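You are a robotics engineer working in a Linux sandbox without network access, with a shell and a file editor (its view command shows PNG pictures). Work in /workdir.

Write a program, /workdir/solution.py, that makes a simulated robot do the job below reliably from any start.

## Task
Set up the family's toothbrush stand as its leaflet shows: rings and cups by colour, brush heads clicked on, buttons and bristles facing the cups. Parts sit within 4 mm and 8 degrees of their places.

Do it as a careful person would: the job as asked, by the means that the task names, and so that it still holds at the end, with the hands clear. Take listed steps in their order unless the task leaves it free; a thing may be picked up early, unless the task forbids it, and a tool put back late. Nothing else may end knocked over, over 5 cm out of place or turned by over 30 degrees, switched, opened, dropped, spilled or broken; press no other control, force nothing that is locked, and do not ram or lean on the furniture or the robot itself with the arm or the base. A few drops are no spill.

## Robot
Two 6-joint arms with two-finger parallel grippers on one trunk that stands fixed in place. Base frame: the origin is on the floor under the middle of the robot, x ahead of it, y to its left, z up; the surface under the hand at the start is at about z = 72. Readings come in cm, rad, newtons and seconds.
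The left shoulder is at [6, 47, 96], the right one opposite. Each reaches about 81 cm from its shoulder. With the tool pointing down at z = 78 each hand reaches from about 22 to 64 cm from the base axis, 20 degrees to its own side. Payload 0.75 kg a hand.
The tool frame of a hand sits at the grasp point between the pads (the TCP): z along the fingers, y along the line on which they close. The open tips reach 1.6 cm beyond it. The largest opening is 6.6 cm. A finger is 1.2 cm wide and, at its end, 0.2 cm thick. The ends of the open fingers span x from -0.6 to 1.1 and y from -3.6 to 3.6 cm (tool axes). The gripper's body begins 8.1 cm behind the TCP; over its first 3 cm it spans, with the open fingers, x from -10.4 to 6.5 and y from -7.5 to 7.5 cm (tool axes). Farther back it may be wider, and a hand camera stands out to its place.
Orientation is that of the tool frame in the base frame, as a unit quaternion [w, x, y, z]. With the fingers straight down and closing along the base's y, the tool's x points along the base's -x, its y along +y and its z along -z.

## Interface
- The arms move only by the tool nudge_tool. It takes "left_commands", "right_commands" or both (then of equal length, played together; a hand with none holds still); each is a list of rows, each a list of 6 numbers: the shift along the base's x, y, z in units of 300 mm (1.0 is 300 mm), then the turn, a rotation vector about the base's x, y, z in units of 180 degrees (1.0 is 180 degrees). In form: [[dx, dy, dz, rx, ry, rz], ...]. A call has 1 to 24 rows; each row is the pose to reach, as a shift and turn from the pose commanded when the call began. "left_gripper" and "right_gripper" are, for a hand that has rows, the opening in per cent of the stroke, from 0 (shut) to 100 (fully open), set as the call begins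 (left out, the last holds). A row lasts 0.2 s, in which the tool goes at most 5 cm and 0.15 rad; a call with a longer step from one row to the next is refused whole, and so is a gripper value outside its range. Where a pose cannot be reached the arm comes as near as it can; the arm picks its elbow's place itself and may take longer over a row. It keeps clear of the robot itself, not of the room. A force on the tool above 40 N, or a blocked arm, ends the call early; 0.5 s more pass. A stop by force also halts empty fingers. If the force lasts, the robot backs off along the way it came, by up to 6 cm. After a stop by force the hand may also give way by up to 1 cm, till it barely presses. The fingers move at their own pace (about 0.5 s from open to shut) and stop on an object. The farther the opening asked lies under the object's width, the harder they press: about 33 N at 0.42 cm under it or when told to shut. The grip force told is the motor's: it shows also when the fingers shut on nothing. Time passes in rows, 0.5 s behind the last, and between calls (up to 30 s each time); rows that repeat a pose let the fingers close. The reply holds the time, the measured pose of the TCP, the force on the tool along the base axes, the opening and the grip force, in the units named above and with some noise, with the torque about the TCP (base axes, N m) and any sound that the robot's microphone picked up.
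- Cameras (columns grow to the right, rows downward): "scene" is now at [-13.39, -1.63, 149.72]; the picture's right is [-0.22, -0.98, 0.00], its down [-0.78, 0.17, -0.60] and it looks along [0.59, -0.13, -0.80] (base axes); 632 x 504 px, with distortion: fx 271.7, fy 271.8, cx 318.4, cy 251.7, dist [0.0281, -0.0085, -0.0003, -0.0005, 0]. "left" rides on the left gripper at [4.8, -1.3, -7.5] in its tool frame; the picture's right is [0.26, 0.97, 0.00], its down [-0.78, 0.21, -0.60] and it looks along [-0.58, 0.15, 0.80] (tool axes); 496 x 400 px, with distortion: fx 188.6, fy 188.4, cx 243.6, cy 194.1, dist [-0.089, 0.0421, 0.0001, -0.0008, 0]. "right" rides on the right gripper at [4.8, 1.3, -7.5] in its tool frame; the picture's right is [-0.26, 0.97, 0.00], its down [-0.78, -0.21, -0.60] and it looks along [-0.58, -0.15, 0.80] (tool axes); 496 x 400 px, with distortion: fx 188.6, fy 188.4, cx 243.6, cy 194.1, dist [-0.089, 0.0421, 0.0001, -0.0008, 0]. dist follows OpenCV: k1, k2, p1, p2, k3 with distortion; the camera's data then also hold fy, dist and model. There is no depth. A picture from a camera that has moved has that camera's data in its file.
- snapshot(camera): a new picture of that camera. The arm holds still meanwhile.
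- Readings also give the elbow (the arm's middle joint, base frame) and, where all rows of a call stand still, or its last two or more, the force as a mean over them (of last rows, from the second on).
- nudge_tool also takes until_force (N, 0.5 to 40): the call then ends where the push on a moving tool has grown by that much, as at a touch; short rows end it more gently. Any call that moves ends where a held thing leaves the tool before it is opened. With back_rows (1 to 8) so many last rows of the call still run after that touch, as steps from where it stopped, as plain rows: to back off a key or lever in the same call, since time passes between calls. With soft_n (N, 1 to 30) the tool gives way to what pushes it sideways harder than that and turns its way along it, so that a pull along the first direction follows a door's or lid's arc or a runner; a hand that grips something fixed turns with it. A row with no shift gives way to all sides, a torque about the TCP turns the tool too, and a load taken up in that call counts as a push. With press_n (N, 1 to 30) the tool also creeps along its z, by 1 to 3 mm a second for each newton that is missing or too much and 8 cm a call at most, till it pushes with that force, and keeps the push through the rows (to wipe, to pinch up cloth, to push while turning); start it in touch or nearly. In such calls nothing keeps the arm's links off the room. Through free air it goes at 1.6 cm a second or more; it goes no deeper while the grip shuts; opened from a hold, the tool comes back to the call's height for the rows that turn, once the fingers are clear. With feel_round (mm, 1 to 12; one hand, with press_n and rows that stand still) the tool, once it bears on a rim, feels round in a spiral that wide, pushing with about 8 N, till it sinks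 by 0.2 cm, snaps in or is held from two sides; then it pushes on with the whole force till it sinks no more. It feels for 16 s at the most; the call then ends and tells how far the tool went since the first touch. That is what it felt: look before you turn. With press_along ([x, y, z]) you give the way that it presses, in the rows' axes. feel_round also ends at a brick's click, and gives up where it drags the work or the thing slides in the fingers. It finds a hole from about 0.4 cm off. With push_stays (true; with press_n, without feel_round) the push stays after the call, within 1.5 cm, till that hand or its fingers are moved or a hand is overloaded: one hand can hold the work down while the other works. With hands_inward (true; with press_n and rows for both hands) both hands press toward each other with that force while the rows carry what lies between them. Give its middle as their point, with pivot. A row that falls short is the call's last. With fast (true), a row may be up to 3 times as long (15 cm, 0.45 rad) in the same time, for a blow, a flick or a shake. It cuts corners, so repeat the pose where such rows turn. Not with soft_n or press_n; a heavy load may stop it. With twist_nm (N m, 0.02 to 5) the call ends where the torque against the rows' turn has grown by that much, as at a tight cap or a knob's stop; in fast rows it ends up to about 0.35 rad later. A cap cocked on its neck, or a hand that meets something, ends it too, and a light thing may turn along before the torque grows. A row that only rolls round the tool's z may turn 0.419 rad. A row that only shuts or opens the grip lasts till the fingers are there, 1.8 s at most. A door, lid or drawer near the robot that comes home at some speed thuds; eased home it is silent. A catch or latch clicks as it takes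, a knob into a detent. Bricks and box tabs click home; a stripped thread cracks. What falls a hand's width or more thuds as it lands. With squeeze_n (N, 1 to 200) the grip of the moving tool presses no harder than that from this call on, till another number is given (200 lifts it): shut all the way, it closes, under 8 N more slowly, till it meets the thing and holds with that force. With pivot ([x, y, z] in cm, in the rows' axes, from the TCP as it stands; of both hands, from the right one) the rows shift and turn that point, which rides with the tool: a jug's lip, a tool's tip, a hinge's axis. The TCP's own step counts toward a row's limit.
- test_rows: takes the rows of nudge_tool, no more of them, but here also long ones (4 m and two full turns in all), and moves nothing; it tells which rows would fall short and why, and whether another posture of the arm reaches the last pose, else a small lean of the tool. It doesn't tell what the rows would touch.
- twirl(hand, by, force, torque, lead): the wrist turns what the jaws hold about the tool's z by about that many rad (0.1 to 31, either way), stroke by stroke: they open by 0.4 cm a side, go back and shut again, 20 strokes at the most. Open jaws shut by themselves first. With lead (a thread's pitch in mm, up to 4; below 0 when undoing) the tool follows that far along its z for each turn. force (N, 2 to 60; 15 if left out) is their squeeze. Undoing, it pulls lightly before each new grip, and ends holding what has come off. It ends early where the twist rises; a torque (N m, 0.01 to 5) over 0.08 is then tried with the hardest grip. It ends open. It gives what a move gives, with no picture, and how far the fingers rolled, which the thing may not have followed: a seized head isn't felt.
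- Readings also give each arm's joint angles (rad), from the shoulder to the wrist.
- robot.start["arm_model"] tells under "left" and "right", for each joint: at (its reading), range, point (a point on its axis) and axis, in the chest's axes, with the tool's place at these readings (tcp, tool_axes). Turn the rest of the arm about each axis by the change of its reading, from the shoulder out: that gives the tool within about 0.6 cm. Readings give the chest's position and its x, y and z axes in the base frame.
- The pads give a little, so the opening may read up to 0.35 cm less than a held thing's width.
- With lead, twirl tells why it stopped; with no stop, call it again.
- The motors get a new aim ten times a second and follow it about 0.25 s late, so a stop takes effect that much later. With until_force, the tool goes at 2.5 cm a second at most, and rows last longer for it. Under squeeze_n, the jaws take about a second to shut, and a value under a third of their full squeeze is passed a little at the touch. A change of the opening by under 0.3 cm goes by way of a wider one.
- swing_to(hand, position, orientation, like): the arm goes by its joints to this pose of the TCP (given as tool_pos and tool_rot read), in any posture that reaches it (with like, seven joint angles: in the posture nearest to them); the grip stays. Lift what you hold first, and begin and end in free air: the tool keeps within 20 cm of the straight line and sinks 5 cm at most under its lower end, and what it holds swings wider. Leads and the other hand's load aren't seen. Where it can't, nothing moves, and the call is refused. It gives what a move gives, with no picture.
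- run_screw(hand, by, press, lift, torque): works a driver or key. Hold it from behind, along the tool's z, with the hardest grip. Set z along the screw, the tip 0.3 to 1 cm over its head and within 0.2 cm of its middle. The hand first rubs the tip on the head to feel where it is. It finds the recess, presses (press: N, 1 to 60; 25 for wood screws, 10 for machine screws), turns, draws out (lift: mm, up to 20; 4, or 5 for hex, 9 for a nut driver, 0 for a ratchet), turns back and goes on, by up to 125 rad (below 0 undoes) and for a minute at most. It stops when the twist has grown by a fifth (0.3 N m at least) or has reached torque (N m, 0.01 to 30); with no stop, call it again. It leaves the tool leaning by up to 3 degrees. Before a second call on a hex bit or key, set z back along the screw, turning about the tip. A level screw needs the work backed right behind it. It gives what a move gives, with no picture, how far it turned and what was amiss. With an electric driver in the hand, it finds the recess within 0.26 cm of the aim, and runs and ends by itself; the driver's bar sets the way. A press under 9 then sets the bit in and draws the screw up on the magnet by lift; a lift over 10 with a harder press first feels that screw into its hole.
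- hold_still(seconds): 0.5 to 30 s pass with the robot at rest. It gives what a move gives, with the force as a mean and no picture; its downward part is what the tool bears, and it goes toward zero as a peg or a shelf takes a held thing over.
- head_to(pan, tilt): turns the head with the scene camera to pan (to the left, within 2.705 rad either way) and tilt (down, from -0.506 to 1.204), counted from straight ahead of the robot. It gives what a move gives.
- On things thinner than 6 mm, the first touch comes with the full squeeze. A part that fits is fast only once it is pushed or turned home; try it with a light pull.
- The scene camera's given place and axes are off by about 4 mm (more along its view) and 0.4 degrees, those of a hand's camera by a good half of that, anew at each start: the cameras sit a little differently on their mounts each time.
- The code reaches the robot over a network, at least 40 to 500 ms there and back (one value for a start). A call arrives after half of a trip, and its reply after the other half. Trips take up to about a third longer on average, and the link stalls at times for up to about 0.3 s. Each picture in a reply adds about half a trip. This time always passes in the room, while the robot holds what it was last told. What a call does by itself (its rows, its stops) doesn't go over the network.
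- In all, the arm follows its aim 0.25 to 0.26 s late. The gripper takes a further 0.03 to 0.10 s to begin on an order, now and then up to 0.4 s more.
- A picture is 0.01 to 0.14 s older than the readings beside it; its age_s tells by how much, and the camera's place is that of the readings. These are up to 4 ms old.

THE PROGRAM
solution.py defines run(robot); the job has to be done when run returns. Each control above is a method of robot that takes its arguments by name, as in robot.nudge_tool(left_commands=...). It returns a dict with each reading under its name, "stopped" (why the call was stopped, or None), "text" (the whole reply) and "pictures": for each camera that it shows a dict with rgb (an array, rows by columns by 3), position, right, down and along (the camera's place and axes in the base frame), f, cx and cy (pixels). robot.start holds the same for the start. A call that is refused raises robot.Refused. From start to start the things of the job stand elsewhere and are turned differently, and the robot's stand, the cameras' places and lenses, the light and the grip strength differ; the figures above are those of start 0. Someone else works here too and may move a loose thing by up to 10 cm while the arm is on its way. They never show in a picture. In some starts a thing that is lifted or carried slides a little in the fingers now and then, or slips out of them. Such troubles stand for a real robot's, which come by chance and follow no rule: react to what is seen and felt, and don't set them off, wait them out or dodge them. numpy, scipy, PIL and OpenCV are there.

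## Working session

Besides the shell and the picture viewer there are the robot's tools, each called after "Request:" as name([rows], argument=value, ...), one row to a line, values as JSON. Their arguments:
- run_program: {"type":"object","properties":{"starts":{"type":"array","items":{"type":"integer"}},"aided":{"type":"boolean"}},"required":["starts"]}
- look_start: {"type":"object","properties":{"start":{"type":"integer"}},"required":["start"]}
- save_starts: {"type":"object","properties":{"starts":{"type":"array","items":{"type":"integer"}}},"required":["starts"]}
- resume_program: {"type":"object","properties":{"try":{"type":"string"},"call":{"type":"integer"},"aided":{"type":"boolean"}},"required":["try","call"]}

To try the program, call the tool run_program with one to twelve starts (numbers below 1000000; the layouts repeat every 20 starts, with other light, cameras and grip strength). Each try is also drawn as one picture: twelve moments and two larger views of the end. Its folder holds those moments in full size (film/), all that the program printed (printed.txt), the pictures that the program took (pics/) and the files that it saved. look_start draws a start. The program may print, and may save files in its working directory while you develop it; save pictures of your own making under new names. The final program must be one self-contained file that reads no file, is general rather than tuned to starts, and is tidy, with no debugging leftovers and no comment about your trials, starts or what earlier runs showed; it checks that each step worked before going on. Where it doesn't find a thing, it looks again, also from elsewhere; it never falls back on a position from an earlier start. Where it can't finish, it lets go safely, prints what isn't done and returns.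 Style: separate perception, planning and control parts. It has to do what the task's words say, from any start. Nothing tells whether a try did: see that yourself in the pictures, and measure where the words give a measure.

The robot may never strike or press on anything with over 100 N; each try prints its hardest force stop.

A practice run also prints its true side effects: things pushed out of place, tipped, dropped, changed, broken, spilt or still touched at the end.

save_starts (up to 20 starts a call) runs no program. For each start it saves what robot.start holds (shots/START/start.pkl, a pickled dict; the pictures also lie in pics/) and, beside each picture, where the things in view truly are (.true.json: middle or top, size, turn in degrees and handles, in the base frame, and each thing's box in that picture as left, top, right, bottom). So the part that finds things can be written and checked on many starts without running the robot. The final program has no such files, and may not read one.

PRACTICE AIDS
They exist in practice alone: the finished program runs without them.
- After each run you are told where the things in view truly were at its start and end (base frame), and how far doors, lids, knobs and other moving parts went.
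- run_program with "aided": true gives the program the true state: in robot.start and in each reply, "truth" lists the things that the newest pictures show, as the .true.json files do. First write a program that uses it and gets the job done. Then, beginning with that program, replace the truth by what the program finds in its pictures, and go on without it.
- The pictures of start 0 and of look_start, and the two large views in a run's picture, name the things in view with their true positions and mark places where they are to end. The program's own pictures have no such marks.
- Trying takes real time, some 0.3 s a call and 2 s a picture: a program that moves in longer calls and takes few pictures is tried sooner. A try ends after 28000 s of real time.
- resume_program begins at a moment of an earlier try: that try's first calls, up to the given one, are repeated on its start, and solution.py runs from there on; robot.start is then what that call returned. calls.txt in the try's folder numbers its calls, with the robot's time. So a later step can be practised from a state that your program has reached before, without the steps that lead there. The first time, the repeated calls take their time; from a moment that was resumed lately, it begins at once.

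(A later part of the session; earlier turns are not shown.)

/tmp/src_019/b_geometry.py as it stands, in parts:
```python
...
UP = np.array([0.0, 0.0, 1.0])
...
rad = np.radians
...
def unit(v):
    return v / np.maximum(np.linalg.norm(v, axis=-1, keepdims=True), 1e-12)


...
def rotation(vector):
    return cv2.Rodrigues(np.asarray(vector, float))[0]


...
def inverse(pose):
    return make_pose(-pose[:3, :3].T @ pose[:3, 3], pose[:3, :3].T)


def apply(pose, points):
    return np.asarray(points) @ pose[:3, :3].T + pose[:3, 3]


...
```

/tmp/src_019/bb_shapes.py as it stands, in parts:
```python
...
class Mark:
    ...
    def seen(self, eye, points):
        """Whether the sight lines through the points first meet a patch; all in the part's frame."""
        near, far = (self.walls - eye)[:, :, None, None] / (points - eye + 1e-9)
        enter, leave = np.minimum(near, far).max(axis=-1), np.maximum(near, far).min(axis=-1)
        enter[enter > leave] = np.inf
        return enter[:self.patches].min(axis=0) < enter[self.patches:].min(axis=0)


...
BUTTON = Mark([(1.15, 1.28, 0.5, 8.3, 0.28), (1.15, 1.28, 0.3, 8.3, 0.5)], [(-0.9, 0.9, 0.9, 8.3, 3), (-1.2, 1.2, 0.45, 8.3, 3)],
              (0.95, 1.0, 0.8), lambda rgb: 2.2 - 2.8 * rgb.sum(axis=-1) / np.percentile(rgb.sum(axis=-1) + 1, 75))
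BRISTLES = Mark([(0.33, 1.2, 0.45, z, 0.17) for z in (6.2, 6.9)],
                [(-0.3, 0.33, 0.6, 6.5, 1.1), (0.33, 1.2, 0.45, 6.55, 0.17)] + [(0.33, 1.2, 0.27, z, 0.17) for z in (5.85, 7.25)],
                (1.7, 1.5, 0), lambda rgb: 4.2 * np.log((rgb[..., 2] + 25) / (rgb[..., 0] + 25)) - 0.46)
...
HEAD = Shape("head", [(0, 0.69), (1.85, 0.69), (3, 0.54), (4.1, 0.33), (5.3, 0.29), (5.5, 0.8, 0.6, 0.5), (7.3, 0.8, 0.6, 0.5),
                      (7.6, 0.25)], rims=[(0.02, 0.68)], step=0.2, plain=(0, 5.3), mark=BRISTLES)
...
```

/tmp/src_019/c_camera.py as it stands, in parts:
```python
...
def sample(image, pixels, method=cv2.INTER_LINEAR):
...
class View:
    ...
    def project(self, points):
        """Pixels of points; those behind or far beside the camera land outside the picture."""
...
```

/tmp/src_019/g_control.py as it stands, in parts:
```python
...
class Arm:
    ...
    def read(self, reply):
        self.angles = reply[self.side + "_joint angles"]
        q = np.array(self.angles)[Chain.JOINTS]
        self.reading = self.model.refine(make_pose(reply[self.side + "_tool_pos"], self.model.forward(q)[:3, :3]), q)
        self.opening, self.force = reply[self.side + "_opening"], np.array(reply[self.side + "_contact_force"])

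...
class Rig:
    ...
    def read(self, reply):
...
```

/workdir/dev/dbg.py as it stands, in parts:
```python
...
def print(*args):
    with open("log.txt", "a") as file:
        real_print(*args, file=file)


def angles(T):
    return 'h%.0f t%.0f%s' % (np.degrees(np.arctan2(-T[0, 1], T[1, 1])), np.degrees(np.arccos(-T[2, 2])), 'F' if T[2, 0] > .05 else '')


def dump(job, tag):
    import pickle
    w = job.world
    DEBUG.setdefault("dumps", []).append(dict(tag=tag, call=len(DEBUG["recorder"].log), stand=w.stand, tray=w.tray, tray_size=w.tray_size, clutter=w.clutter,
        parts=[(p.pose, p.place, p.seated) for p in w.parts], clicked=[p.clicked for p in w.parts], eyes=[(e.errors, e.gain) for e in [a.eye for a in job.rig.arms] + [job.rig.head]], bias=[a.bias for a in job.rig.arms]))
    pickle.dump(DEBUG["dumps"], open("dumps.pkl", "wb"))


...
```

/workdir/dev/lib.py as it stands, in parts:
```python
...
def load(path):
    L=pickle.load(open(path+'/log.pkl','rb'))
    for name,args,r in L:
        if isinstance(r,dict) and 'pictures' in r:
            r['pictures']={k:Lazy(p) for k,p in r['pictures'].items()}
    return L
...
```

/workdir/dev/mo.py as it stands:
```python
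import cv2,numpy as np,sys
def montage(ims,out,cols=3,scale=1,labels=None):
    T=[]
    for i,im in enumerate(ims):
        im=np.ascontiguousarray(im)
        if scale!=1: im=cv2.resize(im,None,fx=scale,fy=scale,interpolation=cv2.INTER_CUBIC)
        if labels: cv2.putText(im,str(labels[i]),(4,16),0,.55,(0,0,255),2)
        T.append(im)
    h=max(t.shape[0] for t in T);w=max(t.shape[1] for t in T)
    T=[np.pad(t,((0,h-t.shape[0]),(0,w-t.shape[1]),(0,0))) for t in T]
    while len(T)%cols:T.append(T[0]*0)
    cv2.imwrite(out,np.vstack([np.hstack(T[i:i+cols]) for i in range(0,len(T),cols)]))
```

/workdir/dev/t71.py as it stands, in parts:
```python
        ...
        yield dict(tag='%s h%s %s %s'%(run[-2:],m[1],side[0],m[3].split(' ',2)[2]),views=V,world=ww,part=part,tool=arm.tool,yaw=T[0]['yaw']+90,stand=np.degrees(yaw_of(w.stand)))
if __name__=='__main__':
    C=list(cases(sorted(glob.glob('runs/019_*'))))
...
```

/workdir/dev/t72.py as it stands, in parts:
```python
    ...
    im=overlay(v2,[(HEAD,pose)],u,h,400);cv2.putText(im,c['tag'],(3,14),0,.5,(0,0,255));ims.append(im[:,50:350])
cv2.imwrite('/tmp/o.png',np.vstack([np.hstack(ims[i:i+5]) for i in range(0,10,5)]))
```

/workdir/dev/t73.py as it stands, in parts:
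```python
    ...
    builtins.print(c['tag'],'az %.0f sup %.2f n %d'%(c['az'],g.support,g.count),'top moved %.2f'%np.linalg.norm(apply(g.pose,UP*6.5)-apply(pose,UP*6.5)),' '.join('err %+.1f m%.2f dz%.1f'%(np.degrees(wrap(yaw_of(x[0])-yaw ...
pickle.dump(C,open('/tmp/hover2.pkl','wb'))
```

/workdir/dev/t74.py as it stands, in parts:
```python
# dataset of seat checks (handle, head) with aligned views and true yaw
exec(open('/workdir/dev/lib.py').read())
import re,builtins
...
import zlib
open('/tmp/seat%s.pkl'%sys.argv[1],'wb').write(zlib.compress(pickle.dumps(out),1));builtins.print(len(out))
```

```bash
cd /workdir && export OMP_NUM_THREADS=1 OPENBLAS_NUM_THREADS=1; cat > dev/t75.py <<'EOF'
exec(open('/workdir/dev/lib.py').read())
import zlib,os
def patches(shape,pose,views,step):
    mark=shape.mark;back=inverse(pose);out=[]
    across,upward=(np.arange(-h,h+.01,step) for h in mark.window[:2])
    for view in views:
        eye=apply(back,view.position);side=unit(np.cross(UP,eye-mark.middle));rise=np.cross(unit(eye-mark.middle),side)
        points=mark.middle+across[:,None]*side+upward[:,None,None]*rise+np.cross(side,UP)*mark.window[2]
        out.append((eye,points,sample(view.rgb*view.eye.gain.astype(np.float32),view.project(apply(pose,points))),np.linalg.norm(eye-mark.middle)/view.focal,step))
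    return out
if not os.path.exists('/tmp/patches.pkl'):
    P={'handle':[],'head':[],'held':[]}
    for k in '01':
        for c in pickle.loads(zlib.decompress(open('/tmp/seat%s.pkl'%k,'rb').read())):P[c['shape'].kind].append((c['tag'],patches(c['shape'],c['pose'],c['views'],.06)))
    for c in pickle.load(open('/tmp/hover2.pkl','rb')):
        if not c['tag'].startswith('t5 h1'):P['held'].append((c['tag']+' az%.0f'%c['az'],patches(HEAD,c['pose'],[c['v']],.05)))
    pickle.dump(P,open('/tmp/patches.pkl','wb'))
P=pickle.load(open('/tmp/patches.pkl','rb'))
def studs(rows,count,eye,points):
    back,front,y,z,r=np.array(rows,np.float32).T[:,:,None,None];d=(points-eye).astype(np.float32);eye=eye.astype(np.float32)
    a=d[...,1]**2+d[...,2]**2+1e-9;b=((y-eye[1])*d[...,1]+(z-eye[2])*d[...,2])/a
    h=b*b-((y-eye[1])**2+(z-eye[2])**2-r*r)/a;half=np.sqrt(np.maximum(h,0))
    n,f=(back-eye[0])/(d[...,0]+1e-9),(front-eye[0])/(d[...,0]+1e-9)
    enter=np.maximum(b-half,np.minimum(n,f));leave=np.minimum(b+half,np.maximum(n,f));enter[(h<0)|(enter>leave)]=np.inf
    return enter[:count].min(0)<enter[count:].min(0)
def measure(pa,seen,tone,slides=(0,),angles=np.arange(-14,15,2),blur=.6):
    M=np.zeros((len(slides),len(angles)));own=np.zeros_like(M)
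    for eye,points,rgb,pixel,step in pa:
        t=np.clip(tone(rgb),0,1);w=1/(pixel+.05)**2
        for j,a in enumerate(angles):
            T=rotation(UP*rad(a));paint=cv2.GaussianBlur(seen(eye@T,points@T).astype(np.float32),(0,0),blur*pixel/step)
            for i,s in enumerate(slides):
                p=np.roll(paint,s,0);M[i,j]+=2*w*(p*t).sum();own[i,j]+=w*(p**2+t**2).sum()
    M/=own+1e-9;m=M[M.max(1).argmax()];wt=np.maximum(m-m.max()+.02,0)
    return angles@wt/wt.sum(),m.max()
def report(name,R):
    R=np.array(R);print(name,'bias %.1f sd %.1f max %.1f merit %.2f min %.2f'%(R[:,0].mean(),R[:,0].std(),np.abs(R[:,0]).max(),R[:,1].mean(),R[:,1].min()),flush=True)
if __name__=='__main__':
    H=P['handle']
    report('old',[measure(p,BUTTON.seen,BUTTON.tone) for _,p in H])
    disc=lambda e,p:studs([(1.15,1.28,0,8.3,.5),(-1.1,1.1,0,8.3,1.2)],1,e,p)
    report('disc',[measure(p,disc,BUTTON.tone) for _,p in H])
    col=lambda rgb:2.2-2.8*rgb.sum(-1)/np.percentile(rgb.sum(-1)+1,80,axis=0)
    R=[measure(p,disc,col) for _,p in H];report('columns',R)
    for run in sorted({t[:2] for t,_ in H}):print(run,np.mean([r[0] for r,(t,_) in zip(R,H) if t[:2]==run]).round(1),end='; ')
    for pl in '0123':print('p'+pl,np.mean([r[0] for r,(t,_) in zip(R,H) if t[-1]==pl]).round(1),end='; ')
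    ims=[cv2.resize(np.clip(x[2][::-1,::-1,::-1],0,255).astype(np.uint8),(160,160),interpolation=cv2.INTER_CUBIC) for _,p in H[::8][:16] for x in p]
    for im in ims:im[:,80]=(0,0,255)
    cv2.imwrite('/tmp/o.png',np.vstack([np.hstack(ims[i:i+8]) for i in range(0,len(ims)-7,8)]))
EOF
python3 dev/t75.py
```

```text
old bias -1.9 sd 1.2 max 4.4 merit 0.86 min 0.55
disc bias -1.9 sd 1.2 max 4.2 merit 0.86 min 0.55
columns bias -1.2 sd 1.0 max 3.4 merit 0.87 min 0.55
11 -1.6; 14 -1.5; 19 -0.6; t0 -1.0; t2 -1.3; t4 -1.1; t5 -1.0; t8 -1.4; p0 -1.3; p1 -1.1; p2 -1.2; p3 -1.2; 
```

View /tmp/o.png

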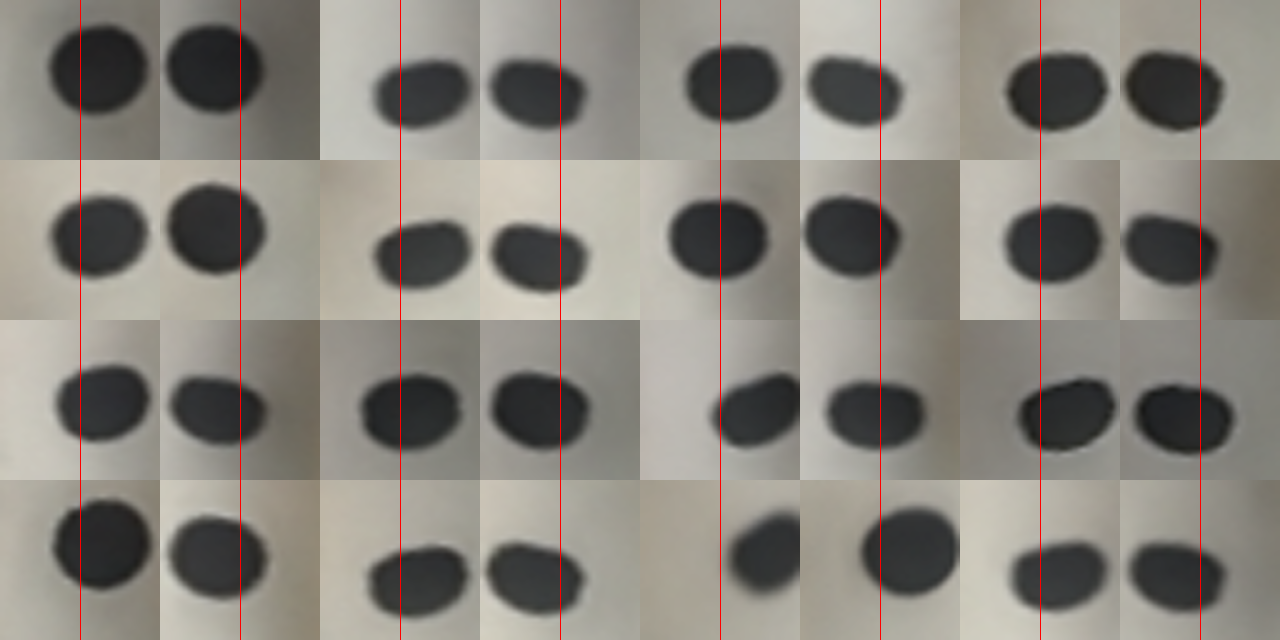

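```bash
cd /workdir && export OMP_NUM_THREADS=1 OPENBLAS_NUM_THREADS=1; cat > dev/t76.py <<'EOF'
exec(open('/workdir/dev/t75.py').read().split("if __name__")[0])
held=[(t,p) for t,p in P['held'] if abs(int(t.split('az')[1]))<47];far=P['head'][::2];print(len(held),len(far))
def model(tip=1.2,pitch=.33,r=.16,root=.33,short=0,dz=.35):
    blue=[(root,tip,y,6.55+z,r) for z in(-dz,dz) for y in(-pitch,0,pitch)]
    grey=[(root,tip-short,y,6.55,r) for y in(-pitch,0,pitch)]+[(root,tip-short,y,6.55+z,r) for z in(-2*dz,2*dz) for y in(-pitch/2,pitch/2)]+[(-.3,root,0,z,.6) for z in(5.95,6.5,7)]
    return lambda e,p:studs(blue+grey,6,e,p)
tones={'log':BRISTLES.tone,
 'lin':lambda rgb:(lambda d:(d-3)/(.6*np.percentile(d,95)+1e-3))(rgb[...,2]-rgb[...,0]),
 'lin2':lambda rgb:(lambda d:(d-3)/(.35*np.percentile(d,95)+1e-3))(rgb[...,2]-rgb[...,0]),
 'mix':lambda rgb:(lambda d:1.8*d/max(np.percentile(d,96),.05)-.15)((rgb[...,2]-rgb[...,0])/(rgb[...,0]+100))}
S=range(-6,7,2);k=int(sys.argv[1])
if __name__=='__main__':
  for name in list(tones)[k::2]:
    for mn,m in (('box',BRISTLES.seen),('cyl',model()),('cyl1.1',model(1.1)),('cyl1.3',model(1.3))):
        R=[measure(p,m,tones[name],S) for _,p in held];az=np.array([int(t.split('az')[1]) for t,_ in held])
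        print('slope %.2f'%np.polyfit(az,np.array(R)[:,0],1)[0],end=' ');report('held %s %s'%(name,mn),R)
    for mn,m in (('box',BRISTLES.seen),('cyl',model())):report('   far %s %s'%(name,mn),[measure(p,m,tones[name],S) for _,p in far])
EOF
python3 dev/t76.py 0 > /tmp/a.txt & python3 dev/t76.py 1; wait; cat /tmp/a.txt; python3 - <<'EOF'
sys=__import__('sys');sys.argv=['','0'];__name__='x'
exec(open('/workdir/dev/t76.py').read())
ims=[]
for t,p in held[:14]:
    eye,points,rgb,pixel,step=p[0];im=(255*(np.clip(rgb,0,255)/255)**.55).astype(np.uint8)[::-1,::-1,::-1]
    im=cv2.resize(im,None,fx=3,fy=3,interpolation=cv2.INTER_CUBIC);s=cv2.resize(model()(eye,points).astype(np.uint8)[::-1,::-1],None,fx=3,fy=3,interpolation=cv2.INTER_NEAREST)
    im[cv2.morphologyEx(s,cv2.MORPH_GRADIENT,np.ones((2,2)))>0]=(0,0,255)
    tn=cv2.cvtColor(cv2.resize((np.clip(tones['lin'](rgb),0,1)*255).astype(np.uint8)[::-1,::-1],None,fx=3,fy=3),cv2.COLOR_GRAY2BGR)
    cv2.putText(im,t[-6:],(2,12),0,.45,(0,0,255));ims.append(np.vstack([im,tn]))
cv2.imwrite('/tmp/o.png',np.vstack([np.hstack(ims[:7]),np.hstack(ims[7:14])]))
EOF
```

```text
16 30
slope 0.22 held lin box bias -1.6 sd 4.8 max 12.3 merit 0.87 min 0.77
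slope 0.20 held lin cyl bias -1.5 sd 3.9 max 9.6 merit 0.87 min 0.77
slope 0.10 held lin cyl1.1 bias -0.6 sd 3.4 max 8.6 merit 0.87 min 0.77
slope 0.26 held lin cyl1.3 bias -1.8 sd 5.0 max 12.0 merit 0.87 min 0.78
   far lin box bias 0.3 sd 1.3 max 3.6 merit 0.92 min 0.85
   far lin cyl bias 0.4 sd 1.4 max 4.2 merit 0.91 min 0.82
slope 0.22 held mix box bias -1.5 sd 4.8 max 12.3 merit 0.88 min 0.82
slope 0.20 held mix cyl bias -1.5 sd 3.9 max 9.7 merit 0.89 min 0.81
slope 0.11 held mix cyl1.1 bias -0.9 sd 3.1 max 8.7 merit 0.88 min 0.81
slope 0.26 held mix cyl1.3 bias -1.7 sd 5.0 max 12.1 merit 0.89 min 0.82
   far mix box bias 0.2 sd 1.3 max 3.8 merit 0.92 min 0.86
   far mix cyl bias 0.1 sd 1.4 max 4.2 merit 0.91 min 0.82
16 30
slope 0.22 held log box bias -2.2 sd 4.9 max 11.9 merit 0.80 min 0.59
slope 0.19 held log cyl bias -1.8 sd 3.9 max 8.9 merit 0.81 min 0.60
slope 0.11 held log cyl1.1 bias -1.0 sd 2.8 max 7.0 merit 0.82 min 0.63
slope 0.26 held log cyl1.3 bias -2.0 sd 5.0 max 11.5 merit 0.80 min 0.60
   far log box bias 0.1 sd 1.5 max 3.9 merit 0.88 min 0.80
   far log cyl bias -0.3 sd 1.7 max 4.5 merit 0.88 min 0.76
slope 0.22 held lin2 box bias -1.4 sd 4.8 max 12.5 merit 0.86 min 0.76
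slope 0.20 held lin2 cyl bias -1.4 sd 4.0 max 10.2 merit 0.86 min 0.76
slope 0.11 held lin2 cyl1.1 bias -0.5 sd 3.6 max 9.4 merit 0.86 min 0.76
slope 0.27 held lin2 cyl1.3 bias -1.7 sd 5.1 max 12.3 merit 0.87 min 0.78
   far lin2 box bias 0.3 sd 1.3 max 3.4 merit 0.90 min 0.79
   far lin2 cyl bias 0.4 sd 1.4 max 4.0 merit 0.89 min 0.81
16 30
```

View /tmp/o.png

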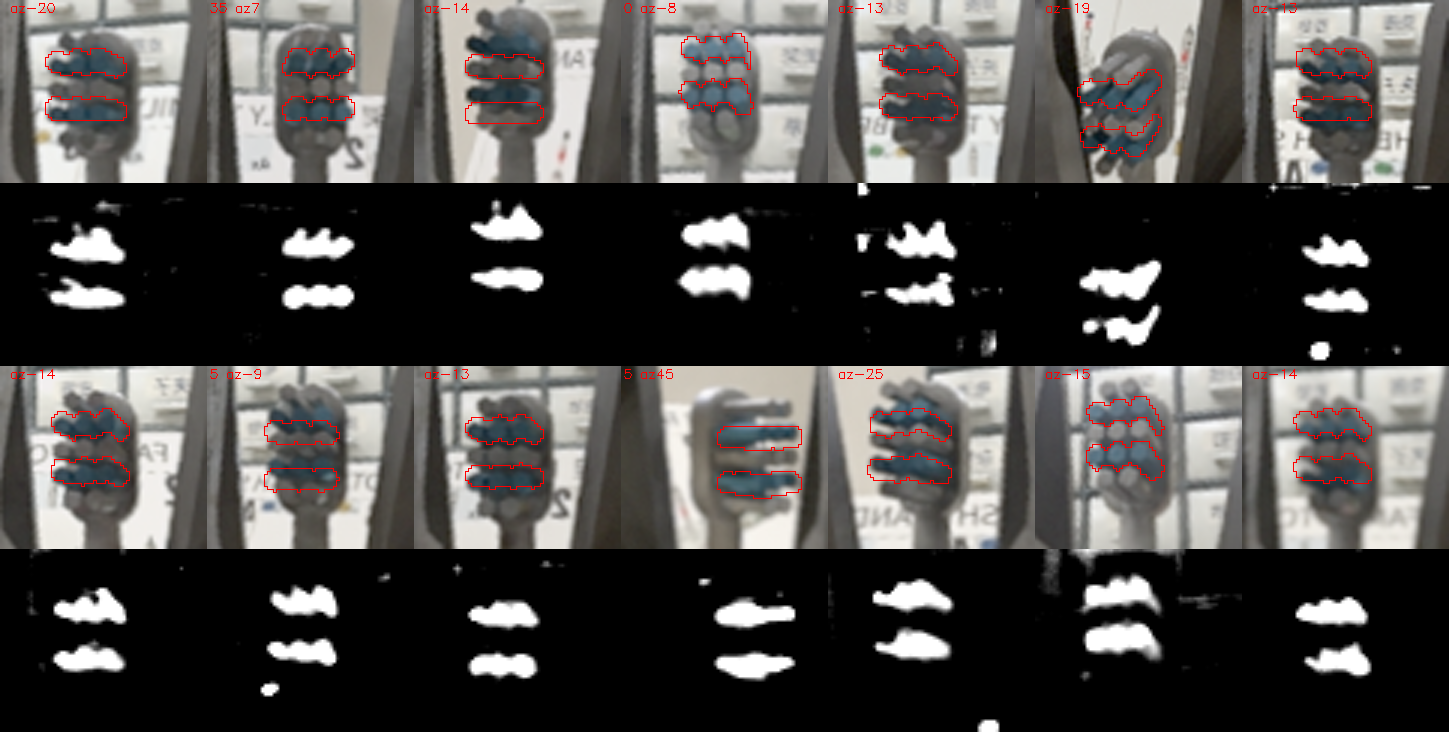

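```bash
cd /workdir && export OMP_NUM_THREADS=1 OPENBLAS_NUM_THREADS=1; cat > dev/t77.py <<'EOF'
__name__='x'
exec(open('/workdir/dev/t76.py').read())
az=np.array([int(t.split('az')[1]) for t,_ in held]);name=('mix','log')[k]
print(az)
for tip,pitch,r,root in [(1.1,.33,.16,.33),(1.0,.33,.16,.33),(1.05,.3,.15,.33),(1.1,.3,.15,.2),(1.0,.3,.15,.2),(1.1,.3,.13,.33),(1.1,.33,.13,.2),(1.05,.33,.16,.45)]:
    R=np.array([measure(p,model(tip,pitch,r,root),tones[name],range(-7,8)) for _,p in held])
    print(name,tip,pitch,r,root,'slope %.2f'%np.polyfit(az,R[:,0],1)[0],R[:,0].round(0).astype(int),'rms %.1f m %.2f'%(np.sqrt((R[:,0]**2).mean()),R[:,1].mean()),flush=True)
EOF
python3 dev/t77.py 0 > /tmp/a.txt & python3 dev/t77.py 1; wait; cat /tmp/a.txt
```

```text
16 30
[-20   7 -14  -8 -13 -19 -13 -14  -9 -13  45 -25 -15 -14 -34  20]
log 1.1 0.33 0.16 0.33 slope 0.09 [-2  0 -5  2 -2  0 -2  0 -3  0  4 -1  3 -1 -7  0] rms 2.8 m 0.83
log 1.0 0.33 0.16 0.33 slope 0.01 [ 1  0 -4  1  0  3 -1  2 -3  2  0  1  6  1 -6 -1] rms 2.6 m 0.84
log 1.05 0.3 0.15 0.33 slope 0.09 [ 0  0 -5  1 -1  1 -2  1 -2  1  4 -1  5 -1 -9  1] rms 3.2 m 0.86
log 1.1 0.3 0.15 0.2 slope 0.07 [-1  0 -6  1 -2 -1 -3  0 -3  1  0 -1  2 -2 -9  1] rms 3.0 m 0.85
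log 1.0 0.3 0.15 0.2 slope -0.04 [ 1 -1 -6  3  0  2 -2  2 -2  3 -6  1  6 -1 -8 -1] rms 3.7 m 0.86
log 1.1 0.3 0.13 0.33 slope 0.12 [  0  -1  -4   1  -1   0  -2   1  -2   2   6  -1   4  -1 -11   1] rms 3.6 m 0.88
log 1.1 0.33 0.13 0.2 slope 0.03 [  0   0  -4   1   0   1  -1   1  -2   2  -1   0   4   0 -10   0] rms 2.9 m 0.86
log 1.05 0.33 0.16 0.45 slope 0.12 [ -1  -1  -4   2  -1   1  -2   0  -2   1   6  -1   4   0 -10   0] rms 3.4 m 0.85
16 30
[-20   7 -14  -8 -13 -19 -13 -14  -9 -13  45 -25 -15 -14 -34  20]
mix 1.1 0.33 0.16 0.33 slope 0.10 [-1  0 -4  1 -1  0 -2  0 -2  1  5 -2  4 -2 -9  1] rms 3.0 m 0.90
mix 1.0 0.33 0.16 0.33 slope 0.04 [ 1 -1 -2  1  0  4  0  2 -1  3  3  0  6  0 -7  0] rms 2.9 m 0.90
mix 1.05 0.3 0.15 0.33 slope 0.11 [  1  -1  -3   0  -1   1  -1   1  -1   2   5  -2   5  -1 -10   2] rms 3.4 m 0.90
mix 1.1 0.3 0.15 0.2 slope 0.06 [ 0 -1 -3  1 -1 -1 -2  1 -1  2  0 -1  3 -1 -9  1] rms 2.6 m 0.90
mix 1.0 0.3 0.15 0.2 slope -0.03 [ 3 -3 -2  2  0  2 -1  4  0  4 -4  1  6 -1 -8  0] rms 3.4 m 0.89
mix 1.1 0.3 0.13 0.33 slope 0.13 [  1  -2  -3   1   0   0  -1   2   0   3   7  -2   4  -2 -11   1] rms 3.7 m 0.88
mix 1.1 0.33 0.13 0.2 slope 0.02 [  1  -2  -2   1   0   1  -1   2   0   3  -1  -1   5   0 -10  -1] rms 3.1 m 0.89
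mix 1.05 0.33 0.16 0.45 slope 0.14 [ -1  -1  -3   1   0   1  -1   1  -1   1   8  -2   6   0 -11   1] rms 3.9 m 0.90
```

```bash
cd /workdir; wc -l src/*.py
```

```text
    15 src/a_head.py
   167 src/b_geometry.py
   333 src/bb_shapes.py
   227 src/c_camera.py
   179 src/d_fit.py
   292 src/e_find.py
   418 src/f_plan.py
   209 src/g_control.py
   471 src/h_task.py
  2311 total
```

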